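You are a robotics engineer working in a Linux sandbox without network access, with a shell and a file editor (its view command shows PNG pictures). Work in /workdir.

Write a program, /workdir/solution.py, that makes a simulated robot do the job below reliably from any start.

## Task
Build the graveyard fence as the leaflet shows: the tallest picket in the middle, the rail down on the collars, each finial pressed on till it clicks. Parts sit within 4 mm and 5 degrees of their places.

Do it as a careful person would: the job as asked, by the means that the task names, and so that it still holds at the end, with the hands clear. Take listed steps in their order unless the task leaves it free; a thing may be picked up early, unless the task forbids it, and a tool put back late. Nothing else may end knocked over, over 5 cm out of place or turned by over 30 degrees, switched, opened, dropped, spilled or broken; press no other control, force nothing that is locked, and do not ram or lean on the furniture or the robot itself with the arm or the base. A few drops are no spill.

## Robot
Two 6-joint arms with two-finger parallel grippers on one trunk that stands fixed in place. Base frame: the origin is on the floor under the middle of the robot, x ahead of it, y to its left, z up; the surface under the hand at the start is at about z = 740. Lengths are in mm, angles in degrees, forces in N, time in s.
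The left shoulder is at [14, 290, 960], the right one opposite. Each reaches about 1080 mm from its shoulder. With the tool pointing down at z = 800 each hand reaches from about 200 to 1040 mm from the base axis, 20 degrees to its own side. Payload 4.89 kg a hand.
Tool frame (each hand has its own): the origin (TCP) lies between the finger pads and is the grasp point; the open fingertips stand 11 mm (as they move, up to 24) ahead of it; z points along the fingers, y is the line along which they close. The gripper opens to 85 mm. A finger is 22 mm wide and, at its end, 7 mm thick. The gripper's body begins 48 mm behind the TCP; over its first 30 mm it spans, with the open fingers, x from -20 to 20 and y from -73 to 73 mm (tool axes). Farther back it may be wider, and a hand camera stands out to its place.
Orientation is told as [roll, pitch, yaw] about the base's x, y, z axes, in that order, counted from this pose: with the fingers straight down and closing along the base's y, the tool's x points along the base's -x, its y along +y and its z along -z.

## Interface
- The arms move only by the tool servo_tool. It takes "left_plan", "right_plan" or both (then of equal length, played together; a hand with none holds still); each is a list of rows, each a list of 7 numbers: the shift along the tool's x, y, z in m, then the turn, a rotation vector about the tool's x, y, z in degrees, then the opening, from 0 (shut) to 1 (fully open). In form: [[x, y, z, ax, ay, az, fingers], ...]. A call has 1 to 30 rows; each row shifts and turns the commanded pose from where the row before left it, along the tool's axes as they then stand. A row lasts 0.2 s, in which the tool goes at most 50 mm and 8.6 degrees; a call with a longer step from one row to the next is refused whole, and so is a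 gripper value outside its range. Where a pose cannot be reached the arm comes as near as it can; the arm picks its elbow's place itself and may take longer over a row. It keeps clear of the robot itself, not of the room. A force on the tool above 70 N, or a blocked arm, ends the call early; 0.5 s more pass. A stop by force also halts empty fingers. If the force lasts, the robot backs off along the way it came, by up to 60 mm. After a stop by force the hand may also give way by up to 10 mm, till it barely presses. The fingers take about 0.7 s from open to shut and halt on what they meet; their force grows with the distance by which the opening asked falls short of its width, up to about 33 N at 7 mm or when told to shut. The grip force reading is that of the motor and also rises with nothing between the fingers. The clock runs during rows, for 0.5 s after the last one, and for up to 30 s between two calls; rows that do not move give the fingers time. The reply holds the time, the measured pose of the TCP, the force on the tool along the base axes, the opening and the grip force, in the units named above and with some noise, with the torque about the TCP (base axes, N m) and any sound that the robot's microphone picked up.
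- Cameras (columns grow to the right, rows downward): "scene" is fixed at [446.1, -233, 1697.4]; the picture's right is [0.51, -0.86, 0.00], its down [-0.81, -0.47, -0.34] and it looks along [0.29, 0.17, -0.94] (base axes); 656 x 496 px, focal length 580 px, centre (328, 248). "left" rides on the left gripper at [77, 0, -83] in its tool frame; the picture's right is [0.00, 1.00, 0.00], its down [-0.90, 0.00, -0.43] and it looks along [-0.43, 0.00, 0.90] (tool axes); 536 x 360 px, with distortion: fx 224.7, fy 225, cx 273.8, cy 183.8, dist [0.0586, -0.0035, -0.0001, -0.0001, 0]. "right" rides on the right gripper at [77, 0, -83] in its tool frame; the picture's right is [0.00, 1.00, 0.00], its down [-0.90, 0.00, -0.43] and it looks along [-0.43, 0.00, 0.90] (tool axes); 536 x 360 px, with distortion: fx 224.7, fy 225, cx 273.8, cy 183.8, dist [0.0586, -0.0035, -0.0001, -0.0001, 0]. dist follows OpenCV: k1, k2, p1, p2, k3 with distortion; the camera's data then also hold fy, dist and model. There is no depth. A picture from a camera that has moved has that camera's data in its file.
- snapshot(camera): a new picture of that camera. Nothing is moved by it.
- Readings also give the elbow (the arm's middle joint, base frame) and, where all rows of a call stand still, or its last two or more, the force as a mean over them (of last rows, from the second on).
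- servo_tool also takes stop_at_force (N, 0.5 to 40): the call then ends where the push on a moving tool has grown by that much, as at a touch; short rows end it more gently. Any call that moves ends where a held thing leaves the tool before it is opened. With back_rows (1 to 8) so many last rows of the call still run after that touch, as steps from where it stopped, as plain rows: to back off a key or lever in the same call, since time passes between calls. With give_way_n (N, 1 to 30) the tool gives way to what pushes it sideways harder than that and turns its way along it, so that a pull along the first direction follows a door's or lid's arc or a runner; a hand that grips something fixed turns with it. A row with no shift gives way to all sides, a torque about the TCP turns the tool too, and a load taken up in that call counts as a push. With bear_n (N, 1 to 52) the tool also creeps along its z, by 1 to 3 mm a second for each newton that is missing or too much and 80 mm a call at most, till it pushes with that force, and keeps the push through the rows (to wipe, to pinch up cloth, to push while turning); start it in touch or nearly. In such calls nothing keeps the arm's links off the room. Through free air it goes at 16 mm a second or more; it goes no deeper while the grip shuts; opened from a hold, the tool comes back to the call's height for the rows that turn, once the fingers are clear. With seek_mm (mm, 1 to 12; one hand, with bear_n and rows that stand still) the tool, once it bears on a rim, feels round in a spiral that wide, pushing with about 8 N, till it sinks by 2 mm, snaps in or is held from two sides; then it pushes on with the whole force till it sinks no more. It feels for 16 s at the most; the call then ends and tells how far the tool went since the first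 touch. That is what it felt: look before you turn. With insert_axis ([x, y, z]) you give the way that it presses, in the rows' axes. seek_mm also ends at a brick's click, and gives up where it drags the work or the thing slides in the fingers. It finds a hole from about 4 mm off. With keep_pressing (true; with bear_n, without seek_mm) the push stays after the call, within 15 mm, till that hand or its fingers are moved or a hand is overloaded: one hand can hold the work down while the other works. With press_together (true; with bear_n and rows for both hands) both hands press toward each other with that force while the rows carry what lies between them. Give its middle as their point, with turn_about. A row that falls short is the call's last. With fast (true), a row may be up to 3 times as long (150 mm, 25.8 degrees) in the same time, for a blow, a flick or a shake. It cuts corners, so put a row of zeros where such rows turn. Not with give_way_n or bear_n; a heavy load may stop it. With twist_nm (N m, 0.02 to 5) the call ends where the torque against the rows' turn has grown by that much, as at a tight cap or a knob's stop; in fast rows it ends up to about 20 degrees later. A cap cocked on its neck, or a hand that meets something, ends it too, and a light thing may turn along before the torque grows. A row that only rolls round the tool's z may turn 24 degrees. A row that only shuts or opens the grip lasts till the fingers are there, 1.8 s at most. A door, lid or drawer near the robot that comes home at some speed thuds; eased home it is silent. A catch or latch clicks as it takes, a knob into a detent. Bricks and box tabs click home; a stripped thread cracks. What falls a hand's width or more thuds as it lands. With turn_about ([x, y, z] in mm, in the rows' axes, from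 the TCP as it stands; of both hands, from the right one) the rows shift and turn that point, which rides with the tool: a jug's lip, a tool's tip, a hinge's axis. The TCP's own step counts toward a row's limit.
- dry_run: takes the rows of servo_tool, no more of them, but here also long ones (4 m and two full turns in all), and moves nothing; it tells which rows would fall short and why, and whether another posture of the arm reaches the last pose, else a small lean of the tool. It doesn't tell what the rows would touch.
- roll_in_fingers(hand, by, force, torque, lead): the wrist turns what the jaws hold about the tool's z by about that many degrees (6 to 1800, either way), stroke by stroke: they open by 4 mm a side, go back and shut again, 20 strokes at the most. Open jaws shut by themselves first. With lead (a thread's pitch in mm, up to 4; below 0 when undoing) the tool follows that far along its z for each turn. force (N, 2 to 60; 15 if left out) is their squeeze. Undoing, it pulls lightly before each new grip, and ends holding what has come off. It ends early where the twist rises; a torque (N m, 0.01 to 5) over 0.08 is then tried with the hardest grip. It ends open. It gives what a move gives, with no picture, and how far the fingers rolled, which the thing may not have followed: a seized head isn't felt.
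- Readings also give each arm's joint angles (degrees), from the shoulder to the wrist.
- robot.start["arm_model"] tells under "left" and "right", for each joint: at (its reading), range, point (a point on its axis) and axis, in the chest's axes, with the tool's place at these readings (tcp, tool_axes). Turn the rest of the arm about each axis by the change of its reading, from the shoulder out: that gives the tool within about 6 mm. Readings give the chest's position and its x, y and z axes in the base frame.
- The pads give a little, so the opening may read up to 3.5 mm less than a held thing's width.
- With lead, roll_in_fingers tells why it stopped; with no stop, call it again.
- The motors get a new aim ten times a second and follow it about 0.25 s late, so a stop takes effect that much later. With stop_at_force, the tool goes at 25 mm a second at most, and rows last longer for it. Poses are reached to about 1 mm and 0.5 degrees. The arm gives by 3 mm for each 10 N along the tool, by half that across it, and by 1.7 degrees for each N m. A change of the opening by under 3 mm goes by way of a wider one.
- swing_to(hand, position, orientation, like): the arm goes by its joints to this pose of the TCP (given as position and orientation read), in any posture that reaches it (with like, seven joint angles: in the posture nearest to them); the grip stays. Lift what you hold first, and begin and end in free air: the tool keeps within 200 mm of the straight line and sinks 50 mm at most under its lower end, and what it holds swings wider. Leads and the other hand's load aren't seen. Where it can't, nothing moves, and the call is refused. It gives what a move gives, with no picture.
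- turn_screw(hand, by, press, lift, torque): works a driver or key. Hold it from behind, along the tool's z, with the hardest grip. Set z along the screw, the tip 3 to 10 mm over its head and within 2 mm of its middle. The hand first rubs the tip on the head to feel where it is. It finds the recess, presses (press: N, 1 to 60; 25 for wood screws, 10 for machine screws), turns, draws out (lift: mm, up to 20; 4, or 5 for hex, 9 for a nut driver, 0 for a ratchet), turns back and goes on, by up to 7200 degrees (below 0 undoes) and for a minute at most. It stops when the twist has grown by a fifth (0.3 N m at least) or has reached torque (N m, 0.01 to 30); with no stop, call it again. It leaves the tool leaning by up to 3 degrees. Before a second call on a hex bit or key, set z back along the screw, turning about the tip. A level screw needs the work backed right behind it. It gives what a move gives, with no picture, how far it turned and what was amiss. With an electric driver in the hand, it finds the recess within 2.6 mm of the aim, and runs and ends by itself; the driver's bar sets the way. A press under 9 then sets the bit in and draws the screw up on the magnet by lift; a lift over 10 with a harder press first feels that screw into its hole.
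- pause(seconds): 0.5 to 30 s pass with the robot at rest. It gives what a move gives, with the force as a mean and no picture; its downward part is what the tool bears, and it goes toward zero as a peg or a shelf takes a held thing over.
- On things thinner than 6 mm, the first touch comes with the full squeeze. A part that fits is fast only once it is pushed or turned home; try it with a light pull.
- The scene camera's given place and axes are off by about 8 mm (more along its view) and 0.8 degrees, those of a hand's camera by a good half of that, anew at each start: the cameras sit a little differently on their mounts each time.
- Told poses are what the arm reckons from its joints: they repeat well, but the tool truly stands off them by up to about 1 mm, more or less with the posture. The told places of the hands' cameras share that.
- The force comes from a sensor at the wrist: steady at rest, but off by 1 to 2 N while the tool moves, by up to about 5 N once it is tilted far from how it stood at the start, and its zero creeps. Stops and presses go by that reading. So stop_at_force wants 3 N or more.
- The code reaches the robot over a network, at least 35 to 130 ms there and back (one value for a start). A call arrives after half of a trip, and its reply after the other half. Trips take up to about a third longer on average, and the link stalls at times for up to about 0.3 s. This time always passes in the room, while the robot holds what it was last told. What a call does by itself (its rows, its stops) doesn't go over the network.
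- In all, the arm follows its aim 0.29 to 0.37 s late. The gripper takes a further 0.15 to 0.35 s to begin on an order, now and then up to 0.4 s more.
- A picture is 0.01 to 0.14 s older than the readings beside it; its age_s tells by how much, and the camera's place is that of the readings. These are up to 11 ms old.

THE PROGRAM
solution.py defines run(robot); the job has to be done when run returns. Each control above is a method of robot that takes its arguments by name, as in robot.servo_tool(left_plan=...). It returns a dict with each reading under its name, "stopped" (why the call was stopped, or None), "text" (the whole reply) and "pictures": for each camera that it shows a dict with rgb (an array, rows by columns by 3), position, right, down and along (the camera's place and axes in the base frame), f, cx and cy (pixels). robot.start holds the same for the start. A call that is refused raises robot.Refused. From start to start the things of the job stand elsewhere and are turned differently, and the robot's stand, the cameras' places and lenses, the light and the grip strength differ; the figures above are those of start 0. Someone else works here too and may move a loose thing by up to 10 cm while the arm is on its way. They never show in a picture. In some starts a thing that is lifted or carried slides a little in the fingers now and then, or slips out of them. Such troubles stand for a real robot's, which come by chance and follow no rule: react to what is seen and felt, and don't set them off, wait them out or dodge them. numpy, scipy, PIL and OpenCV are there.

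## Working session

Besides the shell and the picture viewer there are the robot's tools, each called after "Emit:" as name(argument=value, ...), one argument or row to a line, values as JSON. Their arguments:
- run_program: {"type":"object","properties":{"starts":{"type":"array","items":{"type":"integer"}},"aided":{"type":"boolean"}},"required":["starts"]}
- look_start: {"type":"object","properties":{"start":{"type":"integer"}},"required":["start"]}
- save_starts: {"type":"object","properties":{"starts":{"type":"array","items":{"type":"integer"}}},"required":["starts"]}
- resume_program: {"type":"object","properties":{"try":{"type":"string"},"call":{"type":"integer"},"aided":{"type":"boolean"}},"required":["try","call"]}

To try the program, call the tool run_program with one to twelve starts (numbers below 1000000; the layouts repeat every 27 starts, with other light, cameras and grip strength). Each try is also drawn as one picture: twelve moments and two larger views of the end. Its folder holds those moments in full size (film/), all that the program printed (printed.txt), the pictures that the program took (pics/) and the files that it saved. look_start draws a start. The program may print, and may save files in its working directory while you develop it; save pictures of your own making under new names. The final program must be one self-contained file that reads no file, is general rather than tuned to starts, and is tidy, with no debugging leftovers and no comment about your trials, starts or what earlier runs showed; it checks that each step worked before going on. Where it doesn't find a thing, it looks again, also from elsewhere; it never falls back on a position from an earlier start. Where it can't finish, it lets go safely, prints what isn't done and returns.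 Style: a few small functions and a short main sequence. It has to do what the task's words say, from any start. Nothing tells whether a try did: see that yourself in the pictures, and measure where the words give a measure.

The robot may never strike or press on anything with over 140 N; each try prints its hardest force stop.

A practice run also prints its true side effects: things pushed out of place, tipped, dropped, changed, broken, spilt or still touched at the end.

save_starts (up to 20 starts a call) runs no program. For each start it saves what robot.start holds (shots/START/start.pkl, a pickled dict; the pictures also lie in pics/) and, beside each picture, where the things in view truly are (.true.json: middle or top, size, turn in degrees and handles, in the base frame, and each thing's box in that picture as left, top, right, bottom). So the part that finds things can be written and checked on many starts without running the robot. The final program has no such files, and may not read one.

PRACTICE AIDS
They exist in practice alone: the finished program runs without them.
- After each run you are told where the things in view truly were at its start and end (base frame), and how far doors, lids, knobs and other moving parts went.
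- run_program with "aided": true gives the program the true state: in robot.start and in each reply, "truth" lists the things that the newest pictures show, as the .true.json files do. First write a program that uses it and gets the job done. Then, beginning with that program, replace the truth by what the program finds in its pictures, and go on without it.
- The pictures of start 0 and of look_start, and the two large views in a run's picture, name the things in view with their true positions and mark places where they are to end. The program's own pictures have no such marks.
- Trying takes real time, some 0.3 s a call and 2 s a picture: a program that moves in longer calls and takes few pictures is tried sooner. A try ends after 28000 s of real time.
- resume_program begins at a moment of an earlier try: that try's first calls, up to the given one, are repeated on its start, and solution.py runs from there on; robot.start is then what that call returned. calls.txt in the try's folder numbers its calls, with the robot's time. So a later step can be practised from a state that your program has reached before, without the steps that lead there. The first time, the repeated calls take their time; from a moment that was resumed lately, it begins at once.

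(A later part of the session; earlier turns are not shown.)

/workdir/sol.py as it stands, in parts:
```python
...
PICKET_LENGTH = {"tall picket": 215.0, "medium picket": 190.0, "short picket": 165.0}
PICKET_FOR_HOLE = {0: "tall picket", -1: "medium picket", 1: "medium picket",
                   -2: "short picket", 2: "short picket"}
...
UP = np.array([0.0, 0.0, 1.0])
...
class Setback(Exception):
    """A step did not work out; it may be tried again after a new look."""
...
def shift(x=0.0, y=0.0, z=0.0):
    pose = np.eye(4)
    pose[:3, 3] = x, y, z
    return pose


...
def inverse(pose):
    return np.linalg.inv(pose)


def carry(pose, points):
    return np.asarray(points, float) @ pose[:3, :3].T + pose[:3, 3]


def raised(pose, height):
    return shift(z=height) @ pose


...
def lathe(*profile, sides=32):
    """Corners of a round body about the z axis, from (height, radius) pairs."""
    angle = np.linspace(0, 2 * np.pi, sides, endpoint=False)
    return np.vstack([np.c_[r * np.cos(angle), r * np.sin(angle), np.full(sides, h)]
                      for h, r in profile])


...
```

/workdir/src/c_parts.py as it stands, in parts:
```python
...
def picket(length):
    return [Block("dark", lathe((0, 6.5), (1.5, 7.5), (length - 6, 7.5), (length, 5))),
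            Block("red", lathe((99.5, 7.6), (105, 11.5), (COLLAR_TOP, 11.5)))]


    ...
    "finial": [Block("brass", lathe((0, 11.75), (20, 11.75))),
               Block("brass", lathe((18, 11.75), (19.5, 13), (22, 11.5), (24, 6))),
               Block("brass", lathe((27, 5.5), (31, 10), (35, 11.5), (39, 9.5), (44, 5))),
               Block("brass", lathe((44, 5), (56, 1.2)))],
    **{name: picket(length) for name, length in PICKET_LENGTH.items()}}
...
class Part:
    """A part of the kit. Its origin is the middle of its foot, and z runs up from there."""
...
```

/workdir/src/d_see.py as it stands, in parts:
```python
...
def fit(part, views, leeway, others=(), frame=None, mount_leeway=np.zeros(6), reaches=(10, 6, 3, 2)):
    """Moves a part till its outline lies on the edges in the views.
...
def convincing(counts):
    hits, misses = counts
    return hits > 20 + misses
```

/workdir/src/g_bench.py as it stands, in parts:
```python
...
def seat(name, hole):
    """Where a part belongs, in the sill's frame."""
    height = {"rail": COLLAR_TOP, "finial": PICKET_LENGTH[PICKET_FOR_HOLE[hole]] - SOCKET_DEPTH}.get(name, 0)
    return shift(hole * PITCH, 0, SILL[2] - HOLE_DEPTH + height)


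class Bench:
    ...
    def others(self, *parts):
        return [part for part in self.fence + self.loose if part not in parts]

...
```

```bash
cd /workdir && cat src/g_bench.py src/h_act.py; cat build.sh dev.py
```

```text
# ---------------------------------------------------------------- the bench

SURVEY_SPOTS = {"left": [(520, 230), (760, 200), (540, 0)], "right": [(760, -60), (760, -350), (520, -420), (500, -130)]}
SURVEY_HEIGHT = 1070.0


def seat(name, hole):
    """Where a part belongs, in the sill's frame."""
    height = {"rail": COLLAR_TOP, "finial": PICKET_LENGTH[PICKET_FOR_HOLE[hole]] - SOCKET_DEPTH}.get(name, 0)
    return shift(hole * PITCH, 0, SILL[2] - HOLE_DEPTH + height)


class Bench:
    """The arms, and all that is known about the table."""

    def __init__(self, robot):
        self.arms = [Arm(robot, side) for side in ("left", "right")]
        self.sill, self.loose, self.built = None, [], {}
        self.clutter = self.rack = self.free_spots = np.zeros((1, 3))
        self.surveys = 0

    @property
    def fence(self):
        return [self.sill, *self.built.values()] if self.sill else []

    def others(self, *parts):
        return [part for part in self.fence + self.loose if part not in parts]

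    def obstacles(self, *but):
        return KDTree(np.vstack([self.clutter, self.rack, *(part.skin for part in self.others(*but))]))

    def park(self, arm):
        spot = shift(420, np.sign(arm.base[1]) * 540, 1100) @ POINT_DOWN
        if apart(arm.pose, spot)[0] > 20:
            arm.follow(*route(arm, spot, self.obstacles()))

    def travel(self, arm, goal):
        for other in self.arms:
            if other is not arm:
                self.park(other)
        arm.follow(*route(arm, goal, self.obstacles()))

    def photograph(self):
        """Pictures of the whole table, from somewhat different places each time."""
        offset = turn("z", 140 * self.surveys)[:2, 0] * 45 * (self.surveys > 0)
        self.surveys += 1
        views = []
        for arm in self.arms:
            for spot in SURVEY_SPOTS[arm.side]:
                self.travel(arm, shift(*(spot + offset), SURVEY_HEIGHT) @ turn("y", -5 * (spot[0] > 700)) @ POINT_DOWN)
                arm.grip(FULL_OPENING)
                views.append(arm.look())
        return views

    def viewpoint(self, arm, target, distance, spin, slope):
        """A free pose, close to the one asked for, from which the hand camera sees a point."""
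        aim, obstacles = shift(*target) @ turn("z", heading(target - arm.base) * 0.8), self.obstacles()
        for extra in range(16):
            tool = (aim @ turn("y", -min(slope + 4 * extra, 68)) @ POINT_DOWN @ turn("z", spin)
                    @ shift(-35, 0, -distance - 8 * extra))
            if arm.strain(tool) < 1.2 and clearance(arm, tool, FULL_OPENING, obstacles, BOARD_Z) > 25:
                return tool
        raise Setback(f"the {arm.side} hand cannot get a view")

    def calibrate(self, arm):
        """Finds where the camera really sits on the hand, from views of the sill all round."""
        views = []
        for setting in (210, 0, 5), (160, -60, 20), (130, 0, 45), (160, 60, 20):
            self.travel(arm, self.viewpoint(arm, self.sill.middle, *setting))
            views.append(arm.look())
        arm.mount = arm.told_mount
        hits, misses = fit(self.sill, views, (10, 10, 0.7, 0.1, 0.1, 3), mount_leeway=(5, 5, 8, 0.7, 0.7, 0.7),
                           reaches=(24, 16, 10, 6, 3, 2, 2))
        if hits < 400 + 4 * misses:
            raise Setback(f"the {arm.side} camera's views of the sill disagree")
        arm.calibrated = True

    def move_fence(self, before):
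        for part in self.built.values():
            part.pose = self.sill.pose @ inverse(before) @ part.pose

    def track_sill(self, views):
        """Brings the place of the sill, and of what is built on it, up to date."""
        before = self.sill.pose
        if not convincing(fit(self.sill, views, (2, 2, 0.7, 0.1, 0.1, 0.7), self.others(self.sill), reaches=(8, 4, 2, 2))):
            self.sill.pose = before
            return False
        self.move_fence(before)
        return True

    def find_sill(self, views):
        for arm in reversed(self.arms):
            for sill in find_parts(["sill"], [view for view in views if view.arm is arm], ()):
                before = self.sill.pose if self.sill else turn("z", 90)
                yaw = heading(sill.pose[:, 0] * np.sign(sill.pose[:, 0] @ before[:, 0]))
                self.sill = Part("sill", shift(*sill.pose[:2, 3], TABLE_Z) @ turn("z", yaw))
                return self.move_fence(before)
        raise Setback("the sill is not in sight")

    def inspect(self, views, steps):
        """Notes which of these steps the views show as done. A part that sits too high counts as loose."""
        for step in steps:
            place = self.sill.pose @ seat(*step)
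            part = Part(step[0], place)
            counts = fit(part, views, (1, 1, 4, 1, 1, 0.5), self.others(self.built.get(step)), place, reaches=(6, 3, 2))
            if sum(counts) < 40:
                continue
            was_built = self.built.pop(step, None)
            if convincing(counts) and (was_built or part.pose[2, 3] < place[2, 3] + 2.5):
                self.built[step] = Part(part.name, place)
            elif convincing(counts):
                self.loose.append(part)

    def survey(self):
        """Looks for the sill, for every part and for whatever else is in the way."""
        views = self.photograph()
        self.loose = []
        if not (self.sill and self.track_sill(views)):
            self.find_sill(views)
        for arm in self.arms:
            if not arm.calibrated:
                self.clutter = find_clutter(views, self.fence)
                self.calibrate(arm)
        self.inspect(views, STEPS)
        self.loose += find_parts([step[0] for step in STEPS if step not in self.built], views, self.others())
        for part in self.loose:
            if part.kind == "picket" and BOARD_Z + 13.5 < part.middle[2] < BOARD_Z + 19:
                self.rack = np.vstack([self.rack, carry(likenesses(part, part.pose)[0][1], RACK_BARS)])
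        self.clutter, self.free_spots = find_clutter(views, self.others()), find_free_spots(views)


# ---------------------------------------------------------------- handling

def confirm(bench, part, views):
    """Measures a loose part anew from close by."""
    before, tilt = part.middle, 0 if part.upright else 2
    for chosen in views[-1:], views:
        counts = fit(part, chosen, (4, 4, 1, tilt, tilt, 3), bench.others(part))
        if not convincing(counts) or np.linalg.norm(part.middle - before) > 8:
            raise Setback(f"the {part.name} is no longer where it was")


def check_hold(bench, arm, view):
    """Measures how the load sits in the fingers now, since it may have slid."""
    load = view.load[0]
    counts = fit(load, [view], (2, 0.5, 2, 0.5, 2, 0.5), bench.others(), view.tool @ shift(z=15), reaches=(20, 12, 6, 3, 2, 2))
    if not convincing(counts):
        raise Setback(f"the {load.name} does not sit in the fingers as it should")
    arm.hold = inverse(view.tool) @ load.pose


def take(bench, plan):
    arm, part = plan.arm, plan.part
    part.pose = plan.start
    arm.grip(OPENING[part.kind])
    bench.travel(arm, part.pose @ plan.grasp @ shift(z=-STANDOFF))
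    views = [arm.look()]
    confirm(bench, part, views)
    bench.loose.remove(part)
    arm.follow(part.pose @ plan.grasp @ shift(z=-35), step=20)
    try:
        if arm.follow(part.pose @ plan.grasp, step=5, stop_at_force=6):
            raise Setback(f"the fingers met something at the {part.name}")
        confirm(bench, part, views + [arm.look()])
        arm.settle(part.pose @ plan.grasp)
        arm.load, arm.hold = part, inverse(plan.grasp)
        arm.grip(0)
        if not arm.holding:
            raise Setback(f"the fingers missed the {part.name}")
    except Setback:
        release(arm, part)
        raise
    arm.follow(raised(arm.pose, 50), step=12)


def release(arm, part):
    arm.load = None
    arm.grip(OPENING[part.kind])
    arm.follow(arm.pose @ shift(z=-STANDOFF), step=20)


def set_down(bench, arm, pose):
    part, tool = arm.load, pose @ inverse(arm.hold)
    bench.travel(arm, raised(tool, 25))
    arm.follow(raised(tool, -12), step=4, stop_at_force=4)
    part.pose = arm.pose @ arm.hold
    release(arm, part)
    bench.loose.append(part)


def set_aside(bench, part):
    """Moves a part to a free spot that both hands reach, well away from the sill."""
    spots = np.c_[bench.free_spots, np.full(len(bench.free_spots), BOARD_Z + 20)]
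    spots = spots[(bench.obstacles(part).query(spots)[0] > 55) & (bench.sill.distance(spots) > 130)]
    rest = RESTS[part.name][0]
    for spot in sorted(spots, key=lambda spot: np.hypot(*(spot[:2] - (540, -80))))[:30:6]:
        goal = shift(*spot[:2], 4) @ shift(*-Part(part.name, rest).middle[:2]) @ rest
        plan = plan_move(bench, [part], goal, 15)
        if plan.arm:
            take(bench, plan)
            check_hold(bench, plan.arm, plan.arm.look())
            return set_down(bench, plan.arm, plan.goal)
    raise Setback(f"the {part.name} cannot be moved")


def choose_plan(bench, name, goal):
    """A plan to bring a part to its goal. What stands in the way is first set aside."""
    for _ in range(4):
        parts = [part for part in bench.loose if part.name == name]
        if not parts:
            raise Setback(f"no {name} is in sight")
        entry, finials = ENTRY[parts[0].kind], [part for part in bench.loose if part.name == "finial"]
        plan = plan_move(bench, parts, goal, entry)
        free = plan_move(bench, parts, goal, entry, finials) if plan.cost > 3 else plan
        if free.cost + 2 < plan.cost:
            tools = [pose @ free.grasp @ shift(z=-back) for pose in (free.start, free.goal) for back in (0, 35, STANDOFF)]
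            set_aside(bench, min((part for part in finials if part is not free.part), key=lambda part: min(
                clearance(free.arm, tool, OPENING[free.part.kind], KDTree(part.skin), 0) for tool in tools)))
        elif plan.arm:
            return plan
        else:
            set_aside(bench, parts[0])
    raise Setback(f"the {name} cannot be brought to its place")


def install(bench, step, arm, goal):
    """Lowers the load into its place; the goal is given in the sill's frame."""
    part, entry = arm.load, ENTRY[arm.load.kind]

    def tool(height):
        return raised(bench.sill.pose @ goal, height) @ inverse(arm.hold)

    def measure():
        views.append(arm.look())
        check_hold(bench, arm, views[-1])
        if not bench.track_sill(views):
            raise Setback("the sill is no longer where it was")

    views = []
    bench.travel(arm, shift(x=-50) @ tool(entry + 15))
    measure()
    arm.follow(tool(entry + 10), step=15)
    measure()
    arm.heard = ""
    for offset in (0, 0), (0, 0), (-2, 0), (2, 0), (0, -2), (0, 2):
        arm.settle(shift(*offset) @ tool(entry + 3))
        arm.follow(shift(*offset) @ tool(-4), step=5, stop_at_force=8)
        short = arm.pose[2, 3] - tool(0)[2, 3]
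        if part.kind == "finial" and short < entry - 6 and "snap" not in arm.heard:
            arm.follow(raised(arm.pose, -short - 6), step=3, stop_at_force=25)
        if "snap" in arm.heard if part.kind == "finial" else short < 3:
            break
        arm.follow(shift(*offset) @ tool(entry + 10), step=10)
        measure()
    else:
        raise Setback(f"the {part.name} does not go home")
    release(arm, part)
    bench.inspect([arm.look()], [step])
    if step not in bench.built:
        raise Setback(f"the {part.name} does not sit right")


def build(bench, step):
    plan = choose_plan(bench, step[0], bench.sill.pose @ seat(*step))
    goal = inverse(bench.sill.pose) @ plan.goal
    take(bench, plan)
    install(bench, step, plan.arm, goal)


def clear_behind_sill(bench):
    """Fetches what the fence would otherwise put out of reach."""
    for part in [part for part in bench.loose if part.middle[2] < TABLE_Z + SILL[2]]:
        along, across, _ = carry(inverse(bench.sill.pose), part.middle)
        if abs(along) < SILL[0] / 2 + 30 and across * bench.sill.pose[0, 1] > SILL[1] / 2:
            set_aside(bench, part)


def empty_hands(bench):
    """Puts what a hand still holds back where it came from."""
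    for arm in bench.arms:
        if arm.holding:
            set_down(bench, arm, arm.load.pose)
        elif arm.load:
            release(arm, arm.load)


def run(robot):
    bench = Bench(robot)
    for _ in range(12):
        try:
            empty_hands(bench)
            bench.survey()
            clear_behind_sill(bench)
            for step in STEPS:
                if step not in bench.built:
                    build(bench, step)
            break
        except Setback as setback:
            print("Setback:", setback)
    for arm in bench.arms:
        bench.park(arm)
    missing = [f"{name} at hole {hole + 3}" for name, hole in STEPS if (name, hole) not in bench.built]
    print("Not done: " + ", ".join(missing) if missing else "The fence is built.")
#!/bin/sh
cd /workdir && cat src/*.py > sol.py && python3 -c "import sol" && if [ "$1" = final ]; then cp sol.py solution.py; else cat sol.py dev.py > solution.py; fi


# ================= dev logging
import pickle, time, traceback, builtins
np.set_printoptions(precision=1, suppress=True, linewidth=200)
T0 = time.time(); LOG = open('log.txt', 'w'); REC = []; LAST = {}
def log(*a):
    builtins.print(*a, file=LOG, flush=True)
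def print(*a):
    log('PRINT', *a); builtins.print(*[str(x)[:110] for x in a])
def _things(r):
    t = r.get('truth') or []
    return t if isinstance(t, list) else t['things']
def _err(p):
    ts = [t for t in LAST.get('truth', []) if p.name in t['name']]
    if not ts: return ''
    c = carry(p.pose, (0, 0, {'sill': 20, 'rail': 7, 'finial': 28}.get(p.name) or PICKET_LENGTH[p.name] / 2))
    t = min(ts, key=lambda t: np.linalg.norm(c - t['centre']))
    return 'err %s tilt %.1f/%s' % (c - t['centre'], np.degrees(np.arccos(np.clip(p.pose[2, 2], -1, 1))), t['tilt'])
_send = Arm.send
def send(self, rows, **o):
    s = _send(self, rows, **o); r = self.reply; LAST['n'] = LAST.get('n', 0) + 1
    if o or s or r.get('heard') or len(rows) > 1:
        log('   send', LAST['n'], self.side[0], len(rows), o or '', 't%.0f' % r['clock'], np.array(self.reading('position')), 'F', np.array(self.reading('force')), 'w', self.reading('grip_width'), r.get('heard') or '', (s or '')[:90] if s and 'as was asked' not in s else 'TOUCH' if s else '')
    return s
Arm.send = send
def look(self):
    r = self.robot.snapshot(camera=self.side); LAST['n'] += 1; LAST['truth'] = _things(r)
    v = View(self, r['pictures'][self.side]); v.n = len(REC)
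    REC.append(dict(side=self.side, pic=dict(r['pictures'][self.side]), T=self.pose, w=self.reading('grip_width'), truth=LAST['truth'], mount=self.mount, wood=self.wood,
                    load=self.load and (self.load.name, self.hold), parts=[(p.name, p.pose) for p in LAST['bench'].others()]))
    log('  look', v.n, 'call', LAST['n']); return v
Arm.look = look
_follow = Arm.follow
def follow(self, *poses, **k):
    r = _follow(self, *poses, **k)
    if not r: log('      miss', ' '.join('%.2f' % x for x in gap(poses[-1], self.pose)))
    return r
Arm.follow = follow
_fit = fit
def fit(part, views, *a, **k):
    b = part.pose; c = _fit(part, views, *a, **k)
    if not LAST.get('quiet'): log('  fit', part.name, [v.n for v in views], int(c[0]), int(c[1]), 'moved', gap(b, part.pose), _err(part))
    return c
_fp = find_parts
def find_parts(names, views, known):
    LAST['quiet'] = 1; f = _fp(names, views, known); LAST['quiet'] = 0
    log('found', len(f), 'of', len(names), *['%s%s%s' % (p.name[0], p.middle.round().astype(int), '' if p.kind != 'finial' or p.upright else 'lying') for p in f]); return f
def _wrap(name, say):
    f = globals()[name]
    def g(*a, **k):
        log(name.upper(), say(*a), 'real %.0f cpu %.0f' % (time.time() - T0, time.process_time())); return f(*a, **k)
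    globals()[name] = g
_wrap('take', lambda b, p: '%s %s cost %.1f at %s lean %.0f grasp %s' % (p.part.name, p.arm.side, p.cost, p.part.middle, np.degrees(np.arccos(-p.grasp[2, 2])), p.grasp[:3, 3]))
_wrap('install', lambda b, s, a, g: str(s))
_wrap('set_down', lambda b, a, p: str(p[:3, 3]))
_wrap('set_aside', lambda b, p: p.name)
_init = Bench.__init__
def init(self, robot): _init(self, robot); LAST['bench'] = self
Bench.__init__ = init
_run = run
def run(robot):
    t0 = time.time()
    try: _run(robot)
    except Exception: log(traceback.format_exc()); print('CRASH', traceback.format_exc().splitlines()[-1])
    for a in LAST['bench'].arms: log('mount', gap(a.told_mount, a.mount))
    log('real', time.time() - t0, 'cpu', time.process_time())
    pickle.dump(REC, open('rec.pkl', 'wb'))
```

```bash
cd /workdir && ls runs runs/008_start9 | head -50; sed -n 1,140p runs/008_start9/log.txt | cut -c1-200; cat t8.py t9.py t7.py
```

```text
runs:
003_start0
004_start9
005_start9
006_start9
007_start1
007_start10
007_start12
007_start13
007_start15
007_start17
007_start18
007_start2
007_start21
007_start3
007_start5
007_start7
008_start9

runs/008_start9:
calls.txt
film
film.png
log.txt
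pics
printed.txt
rec.pkl
solution.py
   send 1 r 15  t4 [ 379.7 -520.3 1099.6] F [0.4 0.2 0.6] w 85.2  
   send 2 l 11  t7 [ 519.6  229.8 1069.8] F [ 0.3 -1.   0.2] w 85.2  
  look 0 call 5
   send 6 l 15  t12 [ 760.1  200.1 1070.2] F [-0.2  0.5  0.4] w 85.2  
  look 1 call 9
   send 10 l 16  t18 [ 539.9    0.6 1069.8] F [ 0.8 -0.3  0.1] w 85.2  
  look 2 call 13
   send 14 l 25  t26 [ 381.   518.9 1098.9] F [-0.1 -0.3  0.2] w 85.2  
   send 15 r 26  t32 [ 760.2  -61.  1069.4] F [0.  0.3 0. ] w 85.2  
  look 3 call 18
   send 19 r 16  t38 [ 760.2 -350.  1071. ] F [-0.2  0.3 -0.1] w 85.2  
  look 4 call 22
   send 23 r 15  t44 [ 520.  -420.1 1070.5] F [0.1 0.4 0.2] w 85.2  
  look 5 call 26
   send 27 r 16  t50 [ 499.9 -130.1 1070.7] F [ 0.  -0.1  0.2] w 85.2  
  look 6 call 30
found 1 of 1 s[759 -57 761]
   send 31 r 20  t61 [ 378.1 -518.8 1100.7] F [0.  0.5 0.1] w 85.2  
   send 32 l 30  t68 [773.4 -65.6 982.2] F [-0.5 -0.5  0.5] w 85.2  
  look 7 call 34
   send 35 l 16  t73 [740.  -12.6 924.3] F [-1.2 -0.2  0.8] w 85.2  
  look 8 call 37
   send 38 l 16  t78 [699.3 -26.5 885.2] F [-2.1 -0.4  0.2] w 85.2  
  look 9 call 40
   send 41 l 16  t83 [711.4 -66.1 924.6] F [-1.4 -0.7  0.7] w 85.2  
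  look 10 call 43
  fit sill [7, 8, 9, 10] 1028 23 moved [ 3.5 -0.1 -0.2  0.  -0.  -0.2] err [-0.5  0.2 -0.2] tilt 0.0/0
   send 44 l 30  t92 [ 382.7  520.5 1101.3] F [ 0.  -0.5 -0.9] w 85.2  
   send 45 r 27  t98 [774.  -46.5 980.2] F [ 0.5 -0.1  0.3] w 85.2  
  look 11 call 47
   send 48 r 16  t103 [712.2 -40.3 924.3] F [ 0.9 -0.4  0.2] w 85.2  
  look 12 call 50
   send 51 r 16  t108 [697.4 -79.4 884.7] F [ 1.5 -1.4 -0.1] w 85.2  
  look 13 call 53
   send 54 r 16  t113 [735.7 -96.1 924.2] F [ 1.  -0.5  0. ] w 85.2  
  look 14 call 56
  fit sill [11, 12, 13, 14] 1059 8 moved [ 0.8 -0.1  0.2  0.   0.  -0. ] err [-0.4  1.  -0. ] tilt 0.0/0
  fit tall picket [0, 1, 2, 3, 4, 5, 6] 162 980 moved [-0.4  0.7  8.8  2.3 -2.  -0. ] err [ 208.3 -252.2   99.6] tilt 3.1/90
  fit medium picket [0, 1, 2, 3, 4, 5, 6] 199 978 moved [-1.1 -0.5  1.4 -1.9  0.9  0. ] err [ 213.6 -163.6   79.7] tilt 2.0/90
  fit medium picket [0, 1, 2, 3, 4, 5, 6] 138 695 moved [-1.1  0.1  0.2 -0.5  0.7 -0. ] err [216.3 -31.9  78.7] tilt 0.8/90
  fit short picket [0, 1, 2, 3, 4, 5, 6] 130 534 moved [-1.2  0.5  2.9  0.8  1.8  0. ] err [ 228.3 -178.6   68.8] tilt 2.0/90
  fit short picket [0, 1, 2, 3, 4, 5, 6] 103 512 moved [-0.8 -0.2 -8.3 -0.8 -1.   0. ] err [229.6 -68.3  57.6] tilt 1.3/90
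  fit rail [0, 1, 2, 3, 4, 5, 6] 19 627 moved [-0.3 -0.3  8.1 -0.  -0.6 -0.2] err [141.  155.6 108.1] tilt 0.6/0
  fit finial [0, 1, 2, 3, 4, 5, 6] 3 400 moved [-0.1 -0.4  8.9  0.1 -0.   0. ] err [349.2  99.9 166.9] tilt 0.2/0
  fit finial [0, 1, 2, 3, 4, 5, 6] 14 272 moved [ 0.3  0.  -1.2 -0.   0.1  0. ] err [219.7  78.3 147.7] tilt 0.1/0
  fit finial [0, 1, 2, 3, 4, 5, 6] 6 347 moved [ 0.2  0.3 -7.3 -0.1  0.  -0. ] err [296.9 159.1 166.6] tilt 0.0/0
  fit finial [0, 1, 2, 3, 4, 5, 6] 4 373 moved [  0.2   0.5 -12.4  -0.1   0.1  -0. ] err [219.6 144.2 161.5] tilt 0.1/0
  fit finial [0, 1, 2, 3, 4, 5, 6] 0 189 moved [ 0. -0.  0. -0.  0.  0.] err [220.8 210.  199. ] tilt 0.0/0
found 11 of 11 m[543  46 765] t[554 195 765] s[532  -4 765] m[542  96 765] r[ 619 -209  763] s[532 146 765] f[ 463 -146  772] f[412 -20 763] f[ 410 -186  763] f[ 539 -263  772] f[ 480 -317  772]
TAKE tall picket left cost 0.5 at [553.7 195.4 765. ] lean 58 grasp [-12.7   0.   79.9]
   send 58 r 26  t141 [ 380.9 -519.8 1102.1] F [0.4 0.2 0.4] w 85.2  
   send 59 l 22  t146 [569.7 195.3 845.3] F [ 2.8 -1.1 -0.6] w 34.4  
  look 15 call 61
  fit tall picket [15] 234 12 moved [ 1.7  0.1 -0.1  0.1 -0.9 -0.1] err [-0.   0.4 -0.1] tilt 89.2/90
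  fit tall picket [15] 234 12 moved [ 0.1 -0.  -0.  -0.  -0.1 -0.1] err [-0.1  0.4 -0.1] tilt 89.2/90
   send 62 l 4  t149 [544.8 196.  807.4] F [ 2.2 -1.2 -0.1] w 34.4  
   send 63 l 8 {'stop_at_force': 6} t151 [528.1 195.2 777.2] F [ 2.6 -0.6 -0.2] w 34.4  
  look 16 call 65
  fit tall picket [16] 134 20 moved [-0.1 -0.2  0.3 -0.1  0.1 -0.3] err [ 0.2  0.4 -0.1] tilt 89.2/90
  fit tall picket [15, 16] 360 39 moved [-0.3  0.1 -0.1  0.1 -0.1 -0.3] err [0.1 0.4 0.3] tilt 89.1/90
   send 66 l 2  t153 [526.7 195.3 776.9] F [ 2.5 -1.2 -0.4] w 34.4  
   send 67 l 2  t155 [527.5 195.9 778.1] F [ 2.5 -0.7 -0.4] w 34.4  
   send 68 l 2  t156 [527.9 195.3 777.1] F [ 1.8 -0.6 -0.7] w 34.4  
   send 70 l 6  t159 [527.6 195.  827.8] F [ 2.6 -1.5 -0.9] w 15.5  
INSTALL ('tall picket', 0)
   send 71 l 23  t164 [698.1 -46.1 874.8] F [-2.   0.4  0.6] w 15.5  
  look 17 call 73
  fit tall picket [17] 85 3 moved [-1.4  0.2 -0.6  0.1  0.9 -0. ] err [ 0.2  0.3 -0.1] tilt 0.9/2
  fit sill [17] 124 1 moved [ 0.1  0.2 -0.1  0.   0.  -0.1] err [-0.6  1.1 -0.2] tilt 0.0/0
   send 74 l 5  t168 [748.7 -47.2 870.6] F [-3.2  0.4 -0.1] w 15.5  
  look 18 call 76
  fit tall picket [18] 83 5 moved [-0.2  0.   0.   0.   0.2 -0. ] err [-0.3  0.3 -0.2] tilt 0.2/1
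  fit sill [17, 18] 231 1 moved [-0.2  0.2  0.1  0.  -0.   0.1] err [-0.8  0.9 -0.1] tilt 0.1/0
   send 77 l 2  t170 [748.2 -46.4 863.2] F [-2.3  0.6  0.1] w 15.5  
   send 78 l 9 {'stop_at_force': 8} t171 [748.4 -47.4 856.4] F [-2.7  0.5  1.1] w 15.5  TOUCH
   send 79 l 3  t173 [748.8 -45.8 871.3] F [-2.5  1.3 -0.6] w 15.5  
  look 19 call 81
  fit tall picket [19] 84 3 moved [ 0.2 -0.   0.1 -0.  -0.2 -0. ] err [ 0.7 -0.1  0.4] tilt 0.3/0
  fit sill [17, 18, 19] 339 2 moved [-0.4 -0.1 -0.1  0.  -0.   0.1] err [-0.7  0.5 -0.1] tilt 0.1/0
   send 82 l 2  t175 [748.4 -47.3 863.1] F [-2.6  0.7  0.7] w 15.5  
   send 83 l 9 {'stop_at_force': 8} t178 [748.6 -47.5 829.1] F [-2.8  0.   2. ] w 15.5  TOUCH
   send 85 l 5  t181 [689.7 -12.5 869.7] F [-2.3  0.3  1. ] w 33.5  
  look 20 call 87
  fit tall picket [20] 190 8 moved [ 0.   0.1 -0.  -0.1  0.   0. ] err [-0.9  0.5 -0.1] tilt 0.1/0
TAKE medium picket right cost 0.8 at [542.5  45.5 764.5] lean 58 grasp [-12.7   0.   79.9]
   send 89 l 28  t192 [ 380.1  519.5 1101.5] F [ 0.2 -0.5  0.1] w 33.5  
   send 90 r 28  t198 [570.3  45.3 844.3] F [-0.3  0.9  0.9] w 33.5  
  look 21 call 92
  fit medium picket [21] 219 12 moved [ 1.8  0.7 -0.1 -0.  -1.2 -0. ] err [-0.6  1.3 -0.3] tilt 88.9/90
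  fit medium picket [21] 219 12 moved [ 0.   0.   0.   0.  -0.2  0. ] err [-0.6  1.3 -0.1] tilt 88.8/90
   send 93 r 4  t201 [544.2  46.2 807.9] F [-0.2  0.8  1.2] w 33.5  
   send 94 r 9 {'stop_at_force': 6} t203 [527.9  46.7 777.5] F [-0.4  0.5  1. ] w 33.5  
  look 22 call 96
  fit medium picket [22] 132 14 moved [-0.7 -0.3  0.4 -0.   0.5 -0.2] err [-0.2  1.1 -0.2] tilt 89.3/90
  fit medium picket [21, 22] 343 33 moved [ 0.3  0.1 -0.2  0.  -0.6 -0.3] err [-0.4  1.2  0.4] tilt 88.7/90
   send 97 r 2  t206 [527.1  46.  777.3] F [-0.7  0.6  1.3] w 33.5  
   send 98 r 2  t207 [527.   46.1 777.3] F [-0.5  0.4  0.7] w 33.5  
   send 99 r 2  t208 [527.8  46.8 778.5] F [-0.6  0.8  0.9] w 33.5  
   send 101 r 6  t211 [527.4  46.4 828.2] F [-0.5  0.8  0.4] w 15.5  
INSTALL ('medium picket', -1)
   send 102 r 22  t216 [ 695.8 -124.6  874.2] F [ 1.6 -2.4 -0.2] w 15.5  
  look 23 call 104
  fit medium picket [23] 74 3 moved [ 0.7  0.6 -0.3  0.2  0.4  0. ] err [-0.8  0.7 -0.4] tilt 0.5/1
  fit sill [23] 204 11 moved [ 0.3  0.  -0.  -0.   0.   0.1] err [-0.7  0.8 -0.1] tilt 0.1/0
   send 105 r 5  t220 [ 746.5 -123.5  870.3] F [ 1.3 -2.  -1. ] w 15.5  
  look 24 call 107
  fit medium picket [24] 76 3 moved [-0.5  0.   0.2 -0.   0.7 -0. ] err [0.2 1.2 0.2] tilt 0.9/1
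  fit sill [23, 24] 316 16 moved [ 0.1  0.1  0.   0.   0.  -0.1] err [-0.8  1.  -0.1] tilt 0.1/0
   send 108 r 2  t222 [ 745.1 -124.1  862.5] F [ 1.6 -2.5 -0.3] w 15.5  
   send 109 r 2  t223 [ 745.1 -124.   862.5] F [ 1.6 -2.2 -0.5] w 15.5  
   send 110 r 2  t224 [ 745.4 -123.4  863.8] F [ 1.7 -2.7 -1. ] w 15.5  
   send 111 r 9 {'stop_at_force': 8} t227 [ 745.4 -123.6  829. ] F [ 1.6 -2.1  1.2] w 15.5  TOUCH
   send 113 r 6  t230 [ 680.3 -144.4  869.5] F [ 1.9 -2.3 -0.4] w 33.5  
  look 25 call 115
  fit medium picket [25] 172 17 moved [-0.1  0.3  0.7 -1.1 -0.4  0. ] err [-2.2  0.2  0. ] tilt 1.1/0
TAKE medium picket left cost 0.7 at [542.5  95.6 764.6] lean 58 grasp [-12.7   0.   79.9]
   send 117 r 24  t238 [ 380.  -519.5 1101.2] F [0.2 0.  0.5] w 33.5  
   send 118 l 24  t244 [569.4  95.8 844.8] F [ 2.6 -1.4 -0.9] w 33.5  
  look 26 call 120
  fit medium picket [26] 213 28 moved [ 1.  -0.2  0.3 -0.  -0.4 -0.1] err [-0.3  0.4 -0.7] tilt 89.6/90
  fit medium picket [26] 213 28 moved [ 0.3 -0.  -0.1 -0.  -0.1 -0.1] err [-0.4  0.4 -0.8] tilt 89.5/90
   send 121 l 4  t246 [545.6  95.1 806.8] F [ 2.8 -1.7  0. ] w 33.5  
   send 122 l 9 {'stop_at_force': 6} t249 [527.4  96.5 776.6] F [ 3.1 -1.4  0. ] w 33.5  
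  look 27 call 124
  fit medium picket [27] 121 31 moved [-0.4 -0.1  0.2 -0.1  0.3 -0.3] err [-0.2  0.4 -0.8] tilt 89.8/90
  fit medium picket [26, 27] 343 40 moved [-0.1  0.1 -0.1  0.1 -0.2 -0.3] err [-0.3  0.4 -0.4] tilt 89.6/90
   send 125 l 2  t251 [527.3  95.1 776.8] F [ 3.2 -1.4 -0.1] w 33.5  
   send 126 l 2  t252 [527.9  95.7 778. ] F [ 2.6 -1.3 -0.6] w 33.5  
   send 127 l 2  t254 [527.1  95.3 776.7] F [ 2.5 -1.6 -0.3] w 33.5  
   send 129 l 6  t257 [526.7  95.2 826.7] F [ 3.  -1.3 -0.7] w 15.5  
INSTALL ('medium picket', 1)
   send 130 l 23  t262 [697.7  17.7 875.7] F [-2.6  0.4  1.4] w 15.5  
  look 28 call 132
  fit medium picket [28] 81 3 moved [-0.7 -0.   0.5 -0.1  0.2 -0. ] err [ 0.4 -0.1  0.4] tilt 0.1/0
  fit sill [28] 154 1 moved [-0.8 -0.4 -0.2 -0.  -0.  -0. ] err [-0.4  0.2 -0.3] tilt 0.1/0
   send 133 l 5  t265 [748.2  15.1 869.1] F [-3.1  0.3  0.4] w 15.5  
  look 29 call 135
  fit medium picket [29] 83 2 moved [-0.2  0.   0.   0.   0.2 -0. ] err [-0.1  0.1 -0.1] tilt 0.4/0
  fit sill [28, 29] 249 6 moved [-0.2  0.5  0.2  0.  -0.   0.1] err [-0.9 -0.1 -0.1] tilt 0.1/0
   send 136 l 2  t268 [748.1  16.3 862.8] F [-3.1  0.5  0.9] w 15.5  
"""replay helpers for rec.pkl"""
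from tv import *
def rec(run):
    R=pickle.load(open(f'runs/{run}/rec.pkl','rb')); return R
def view(R,i,mount=None):
    d=R[i]; a=FA(d['side'],d['mount'] if mount is None else mount); a.pose=d['T']; a.w=d['w']; a.wood=d['wood']
    if d['load']: a.load=Part(d['load'][0],np.eye(4)); a.hold=d['load'][1]
    v=View(a,d['pic']); v.parts=[Part(*p) for p in d['parts']]; v.truth=d['truth']; return v
if __name__=='__main__':
    import sys
    R=rec(sys.argv[1]); ims=[]
    for i in map(int,sys.argv[2:]):
        v=view(R,i); ims.append(draw(v,v.parts+v.load,2))
    mont(ims,2 if len(ims)<5 else 3,0.9 if len(ims)<5 else 0.6)
from t8 import *
import sys, collections
R=rec('008_start9')
acc=collections.defaultdict(list)
for i in range(15,71):
    v=view(R,i); eye=(v.tool@v.arm.mount)[:3,3]
    P=v.parts+v.load
    for t in v.truth:
        n,pose=tpose(t)
        if n and n not in('sill','rail') and all(p.distance(Part(n,pose).middle)>8 for p in P): P.append(Part(n,pose))
    for p in P:
        if p.kind in('sill','rail') or np.linalg.norm(p.middle-eye)>215: continue
        o=[q for q in P if q is not p]; t=0 if p.upright else .7
        c=fit(p,[v],(1,1,.7,t,t,t),o,reaches=(5,3,2))
        if c[0]<2*c[1]+30: continue
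        for pts,px,n,col in v.outline(p,o):
            e=v.edges(px,n,col,4)*np.linalg.norm(pts-eye,axis=1)/225/(1+(np.linalg.norm(px-(274,184),axis=1)/225)**2)**.75
            l=carry(inverse(p.pose),pts); h=l[:,2].copy()
            if p.kind=='picket': h=np.where(h>140,h-PICKET_LENGTH[p.name],h); h=np.where((h>8)&(h<95),50,np.where((h>112),120,np.where(h<-14,120,h)))
            for a,r,b in zip(h,np.hypot(l[:,0],l[:,1]),e): acc[p.kind,col,int(round(a/1.5))*1.5].append((r,b))
for k in sorted(acc):
    a=np.array(acc[k])
    if len(a)>12: print(*k,len(a),'r %.1f res %.2f'%(np.median(a[:,0]),np.nanmedian(a[:,1])),end=' | ')
"""offline planner check from truth + recorded clutter"""
from tv import *
import sys, lay
class FR:
    def __init__(s,st): s.start=pickle.load(open(f'shots/{st}/start.pkl','rb'))
M=pickle.load(open('v/mounts.pkl','rb'))
for st in map(int,sys.argv[1:]):
    b=Bench(FR(st))
    P=[Part(*tpose(t)) for t in lay.truth(st) if tpose(t)[0]]
    b.sill=[p for p in P if p.name=='sill'][0]; b.loose=[p for p in P if p is not b.sill]
    if b.sill.pose[1,0]<0: b.sill.pose=b.sill.pose@turn('z',180)
    if st in STARTS:
        arms,V,T=load(st); S=[v for v in V if v.name=='survey']
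        for side in arms: arms[side].mount=M[st,side]
        b.clutter=find_clutter(S,P)
    for p in b.loose:
        if p.kind=='picket': b.rack=np.vstack([b.rack,carry(likenesses(p,p.pose)[0][1],RACK_BARS)])
    t0=time.time(); out=[]
    for step in STEPS:
        parts=[p for p in b.loose if p.name==step[0]]
        if not parts: continue
        goal=b.sill.pose@seat(*step)
        pl=plan_move(b,parts,goal,ENTRY[parts[0].kind]); x=''
        if pl.cost>3:
            fr=plan_move(b,parts,goal,ENTRY[parts[0].kind],[p for p in b.loose if p.name=='finial']); x='[free %.1f]'%fr.cost
            if fr.cost+2<pl.cost: pl=fr
        if not pl.arm: out.append(step[0][0]+' NONE'); continue
        out.append('%s%d %s %.1f L%d%s'%(step[0][0],step[1],pl.arm.side[0],pl.cost,np.degrees(np.arccos(-pl.grasp[2,2]))+.5,x))
        b.loose.remove(pl.part); b.built[step]=Part(step[0],goal)
    print(st,' | '.join(out),round(time.time()-t0))
```

View /workdir/start0/pics/000_scene.png

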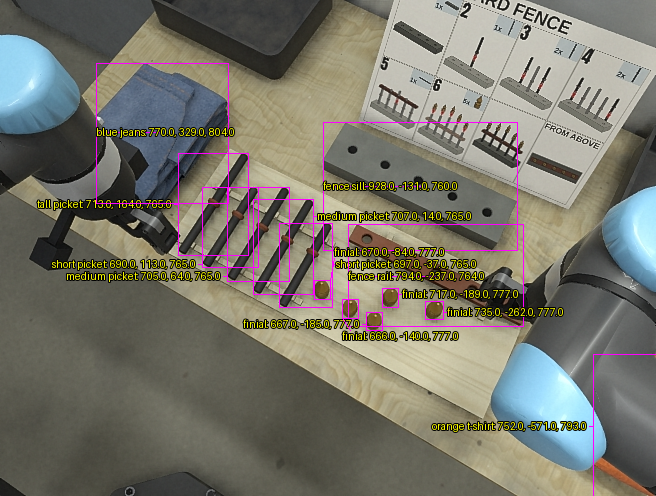

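```bash
cd /workdir && python3 - <<'EOF'
import re
p='src/c_parts.py'; s=open(p).read()
s=s.replace("(length - 6, 7.5), (length, 5))","(length - 4, 7.5), (length, 5))").replace("lathe((99.5, 7.6), (105, 11.5)","lathe((100.2, 7.6), (105, 11.5)")
s=s.replace('''lathe((18, 11.75), (19.5, 13), (22, 11.5), (24, 6))''','''lathe((16, 11.75), (17.5, 13.1), (19.5, 13.1), (22.5, 10.2), (24, 6))''')
s=s.replace('''lathe((27, 5.5), (31, 10), (35, 11.5), (39, 9.5), (44, 5))''','''lathe((27, 5.5), (31.5, 10.5), (35, 11.5), (39, 9.5), (44, 5.4))''')
s=s.replace('''lathe((44, 5), (56, 1.2))''','''lathe((44, 5.4), (56, 1.4))''')
open(p,'w').write(s)
p='src/g_bench.py'; s=open(p).read()
s=s.replace('''    def survey(self):''','''    def lean(self, views, hole):
        """How far the top of a picket stands off its place, as it has some play in its hole."""
        name = PICKET_FOR_HOLE[hole]
        place, top = self.sill.pose @ seat(name, hole), PICKET_LENGTH[name] * UP
        post = Part(name, place)
        counts = fit(post, views, (0.5, 0.5, 0.3, 0.8, 0.8, 0), self.others(self.built[name, hole]), place)
        return carry(post.pose, top) - carry(place, top) if convincing(counts) else np.zeros(3)

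    def survey(self):''')
open(p,'w').write(s)
p='src/h_act.py'; s=open(p).read()
s=s.replace('''        return raised(bench.sill.pose @ goal, height) @ inverse(arm.hold)
''','''        return shift(*lean[:2], height) @ bench.sill.pose @ goal @ inverse(arm.hold)
''')
s=s.replace('''            raise Setback("the sill is no longer where it was")

    views = []
''','''            raise Setback("the sill is no longer where it was")
        if part.kind == "finial":
            lean[:] = bench.lean(views[-2:], step[1])

    views, lean = [], np.zeros(3)
''')
open(p,'w').write(s)
EOF
./build.sh && python3 t9.py; echo; python3 t8.py 008_start9 17 18 55 58
```

```text
finial brass 0.0 255 r 11.7 res -0.10 | finial brass 1.5 24 r 11.8 res -0.13 | finial brass 4.5 15 r 11.8 res -0.18 | finial brass 6.0 22 r 11.8 res -0.11 | finial brass 7.5 18 r 11.8 res -0.18 | finial brass 12.0 19 r 11.8 res 0.02 | finial brass 13.5 18 r 11.8 res 0.45 | finial brass 18.0 115 r 13.0 res -0.01 | finial brass 19.5 222 r 11.7 res 0.09 | finial brass 22.5 29 r 10.2 res -1.04 | finial brass 31.5 47 r 10.5 res 0.46 | finial brass 34.5 73 r 11.5 res 0.02 | finial brass 36.0 15 r 11.2 res 0.15 | finial brass 37.5 17 r 10.4 res 0.25 | finial brass 39.0 54 r 9.5 res -0.13 | finial brass 40.5 26 r 8.1 res -0.24 | finial brass 42.0 26 r 6.9 res -0.16 | finial brass 43.5 64 r 5.4 res 0.13 | finial brass 45.0 18 r 5.1 res -0.16 | finial brass 46.5 24 r 4.5 res -0.18 | finial brass 48.0 23 r 3.9 res -0.16 | finial brass 51.0 24 r 3.2 res -0.00 | finial brass 52.5 17 r 2.6 res 0.05 | finial brass 54.0 23 r 2.0 res 0.13 | finial brass 55.5 37 r 1.4 res 0.22 | picket dark -13.5 23 r 7.5 res 0.34 | picket dark -12.0 22 r 7.5 res 0.35 | picket dark -10.5 21 r 7.5 res 0.40 | picket dark -9.0 14 r 7.5 res 0.38 | picket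 dark -7.5 23 r 7.5 res 0.36 | picket dark -6.0 18 r 7.5 res 0.38 | picket dark -4.5 39 r 7.5 res 0.40 | picket dark -3.0 20 r 6.9 res 0.43 | picket dark -1.5 18 r 5.9 res 0.34 | picket dark 0.0 350 r 6.5 res 0.24 | picket dark 1.5 161 r 7.5 res 0.43 | picket dark 3.0 37 r 7.5 res 0.39 | picket dark 4.5 58 r 7.5 res 0.42 | picket dark 6.0 57 r 7.5 res 0.42 | picket dark 7.5 26 r 7.5 res 0.39 | picket dark 49.5 3970 r 7.5 res 0.40 | picket dark 94.5 17 r 7.5 res 0.35 | picket dark 96.0 55 r 7.5 res 0.36 | picket dark 97.5 55 r 7.5 res 0.31 | picket dark 99.0 53 r 7.5 res 0.37 | picket dark 100.5 25 r 7.5 res 0.38 | picket dark 109.5 36 r 7.5 res 0.35 | picket dark 111.0 43 r 7.5 res 0.31 | picket dark 120.0 1296 r 7.5 res 0.34 | picket red 100.5 304 r 7.6 res -0.08 | picket red 102.0 72 r 9.2 res 0.16 | picket red 103.5 69 r 10.4 res 0.33 | picket red 105.0 98 r 11.5 res 0.18 | picket red 106.5 41 r 11.5 res 0.15 | picket red 108.0 614 r 11.5 res 0.11 | 
```

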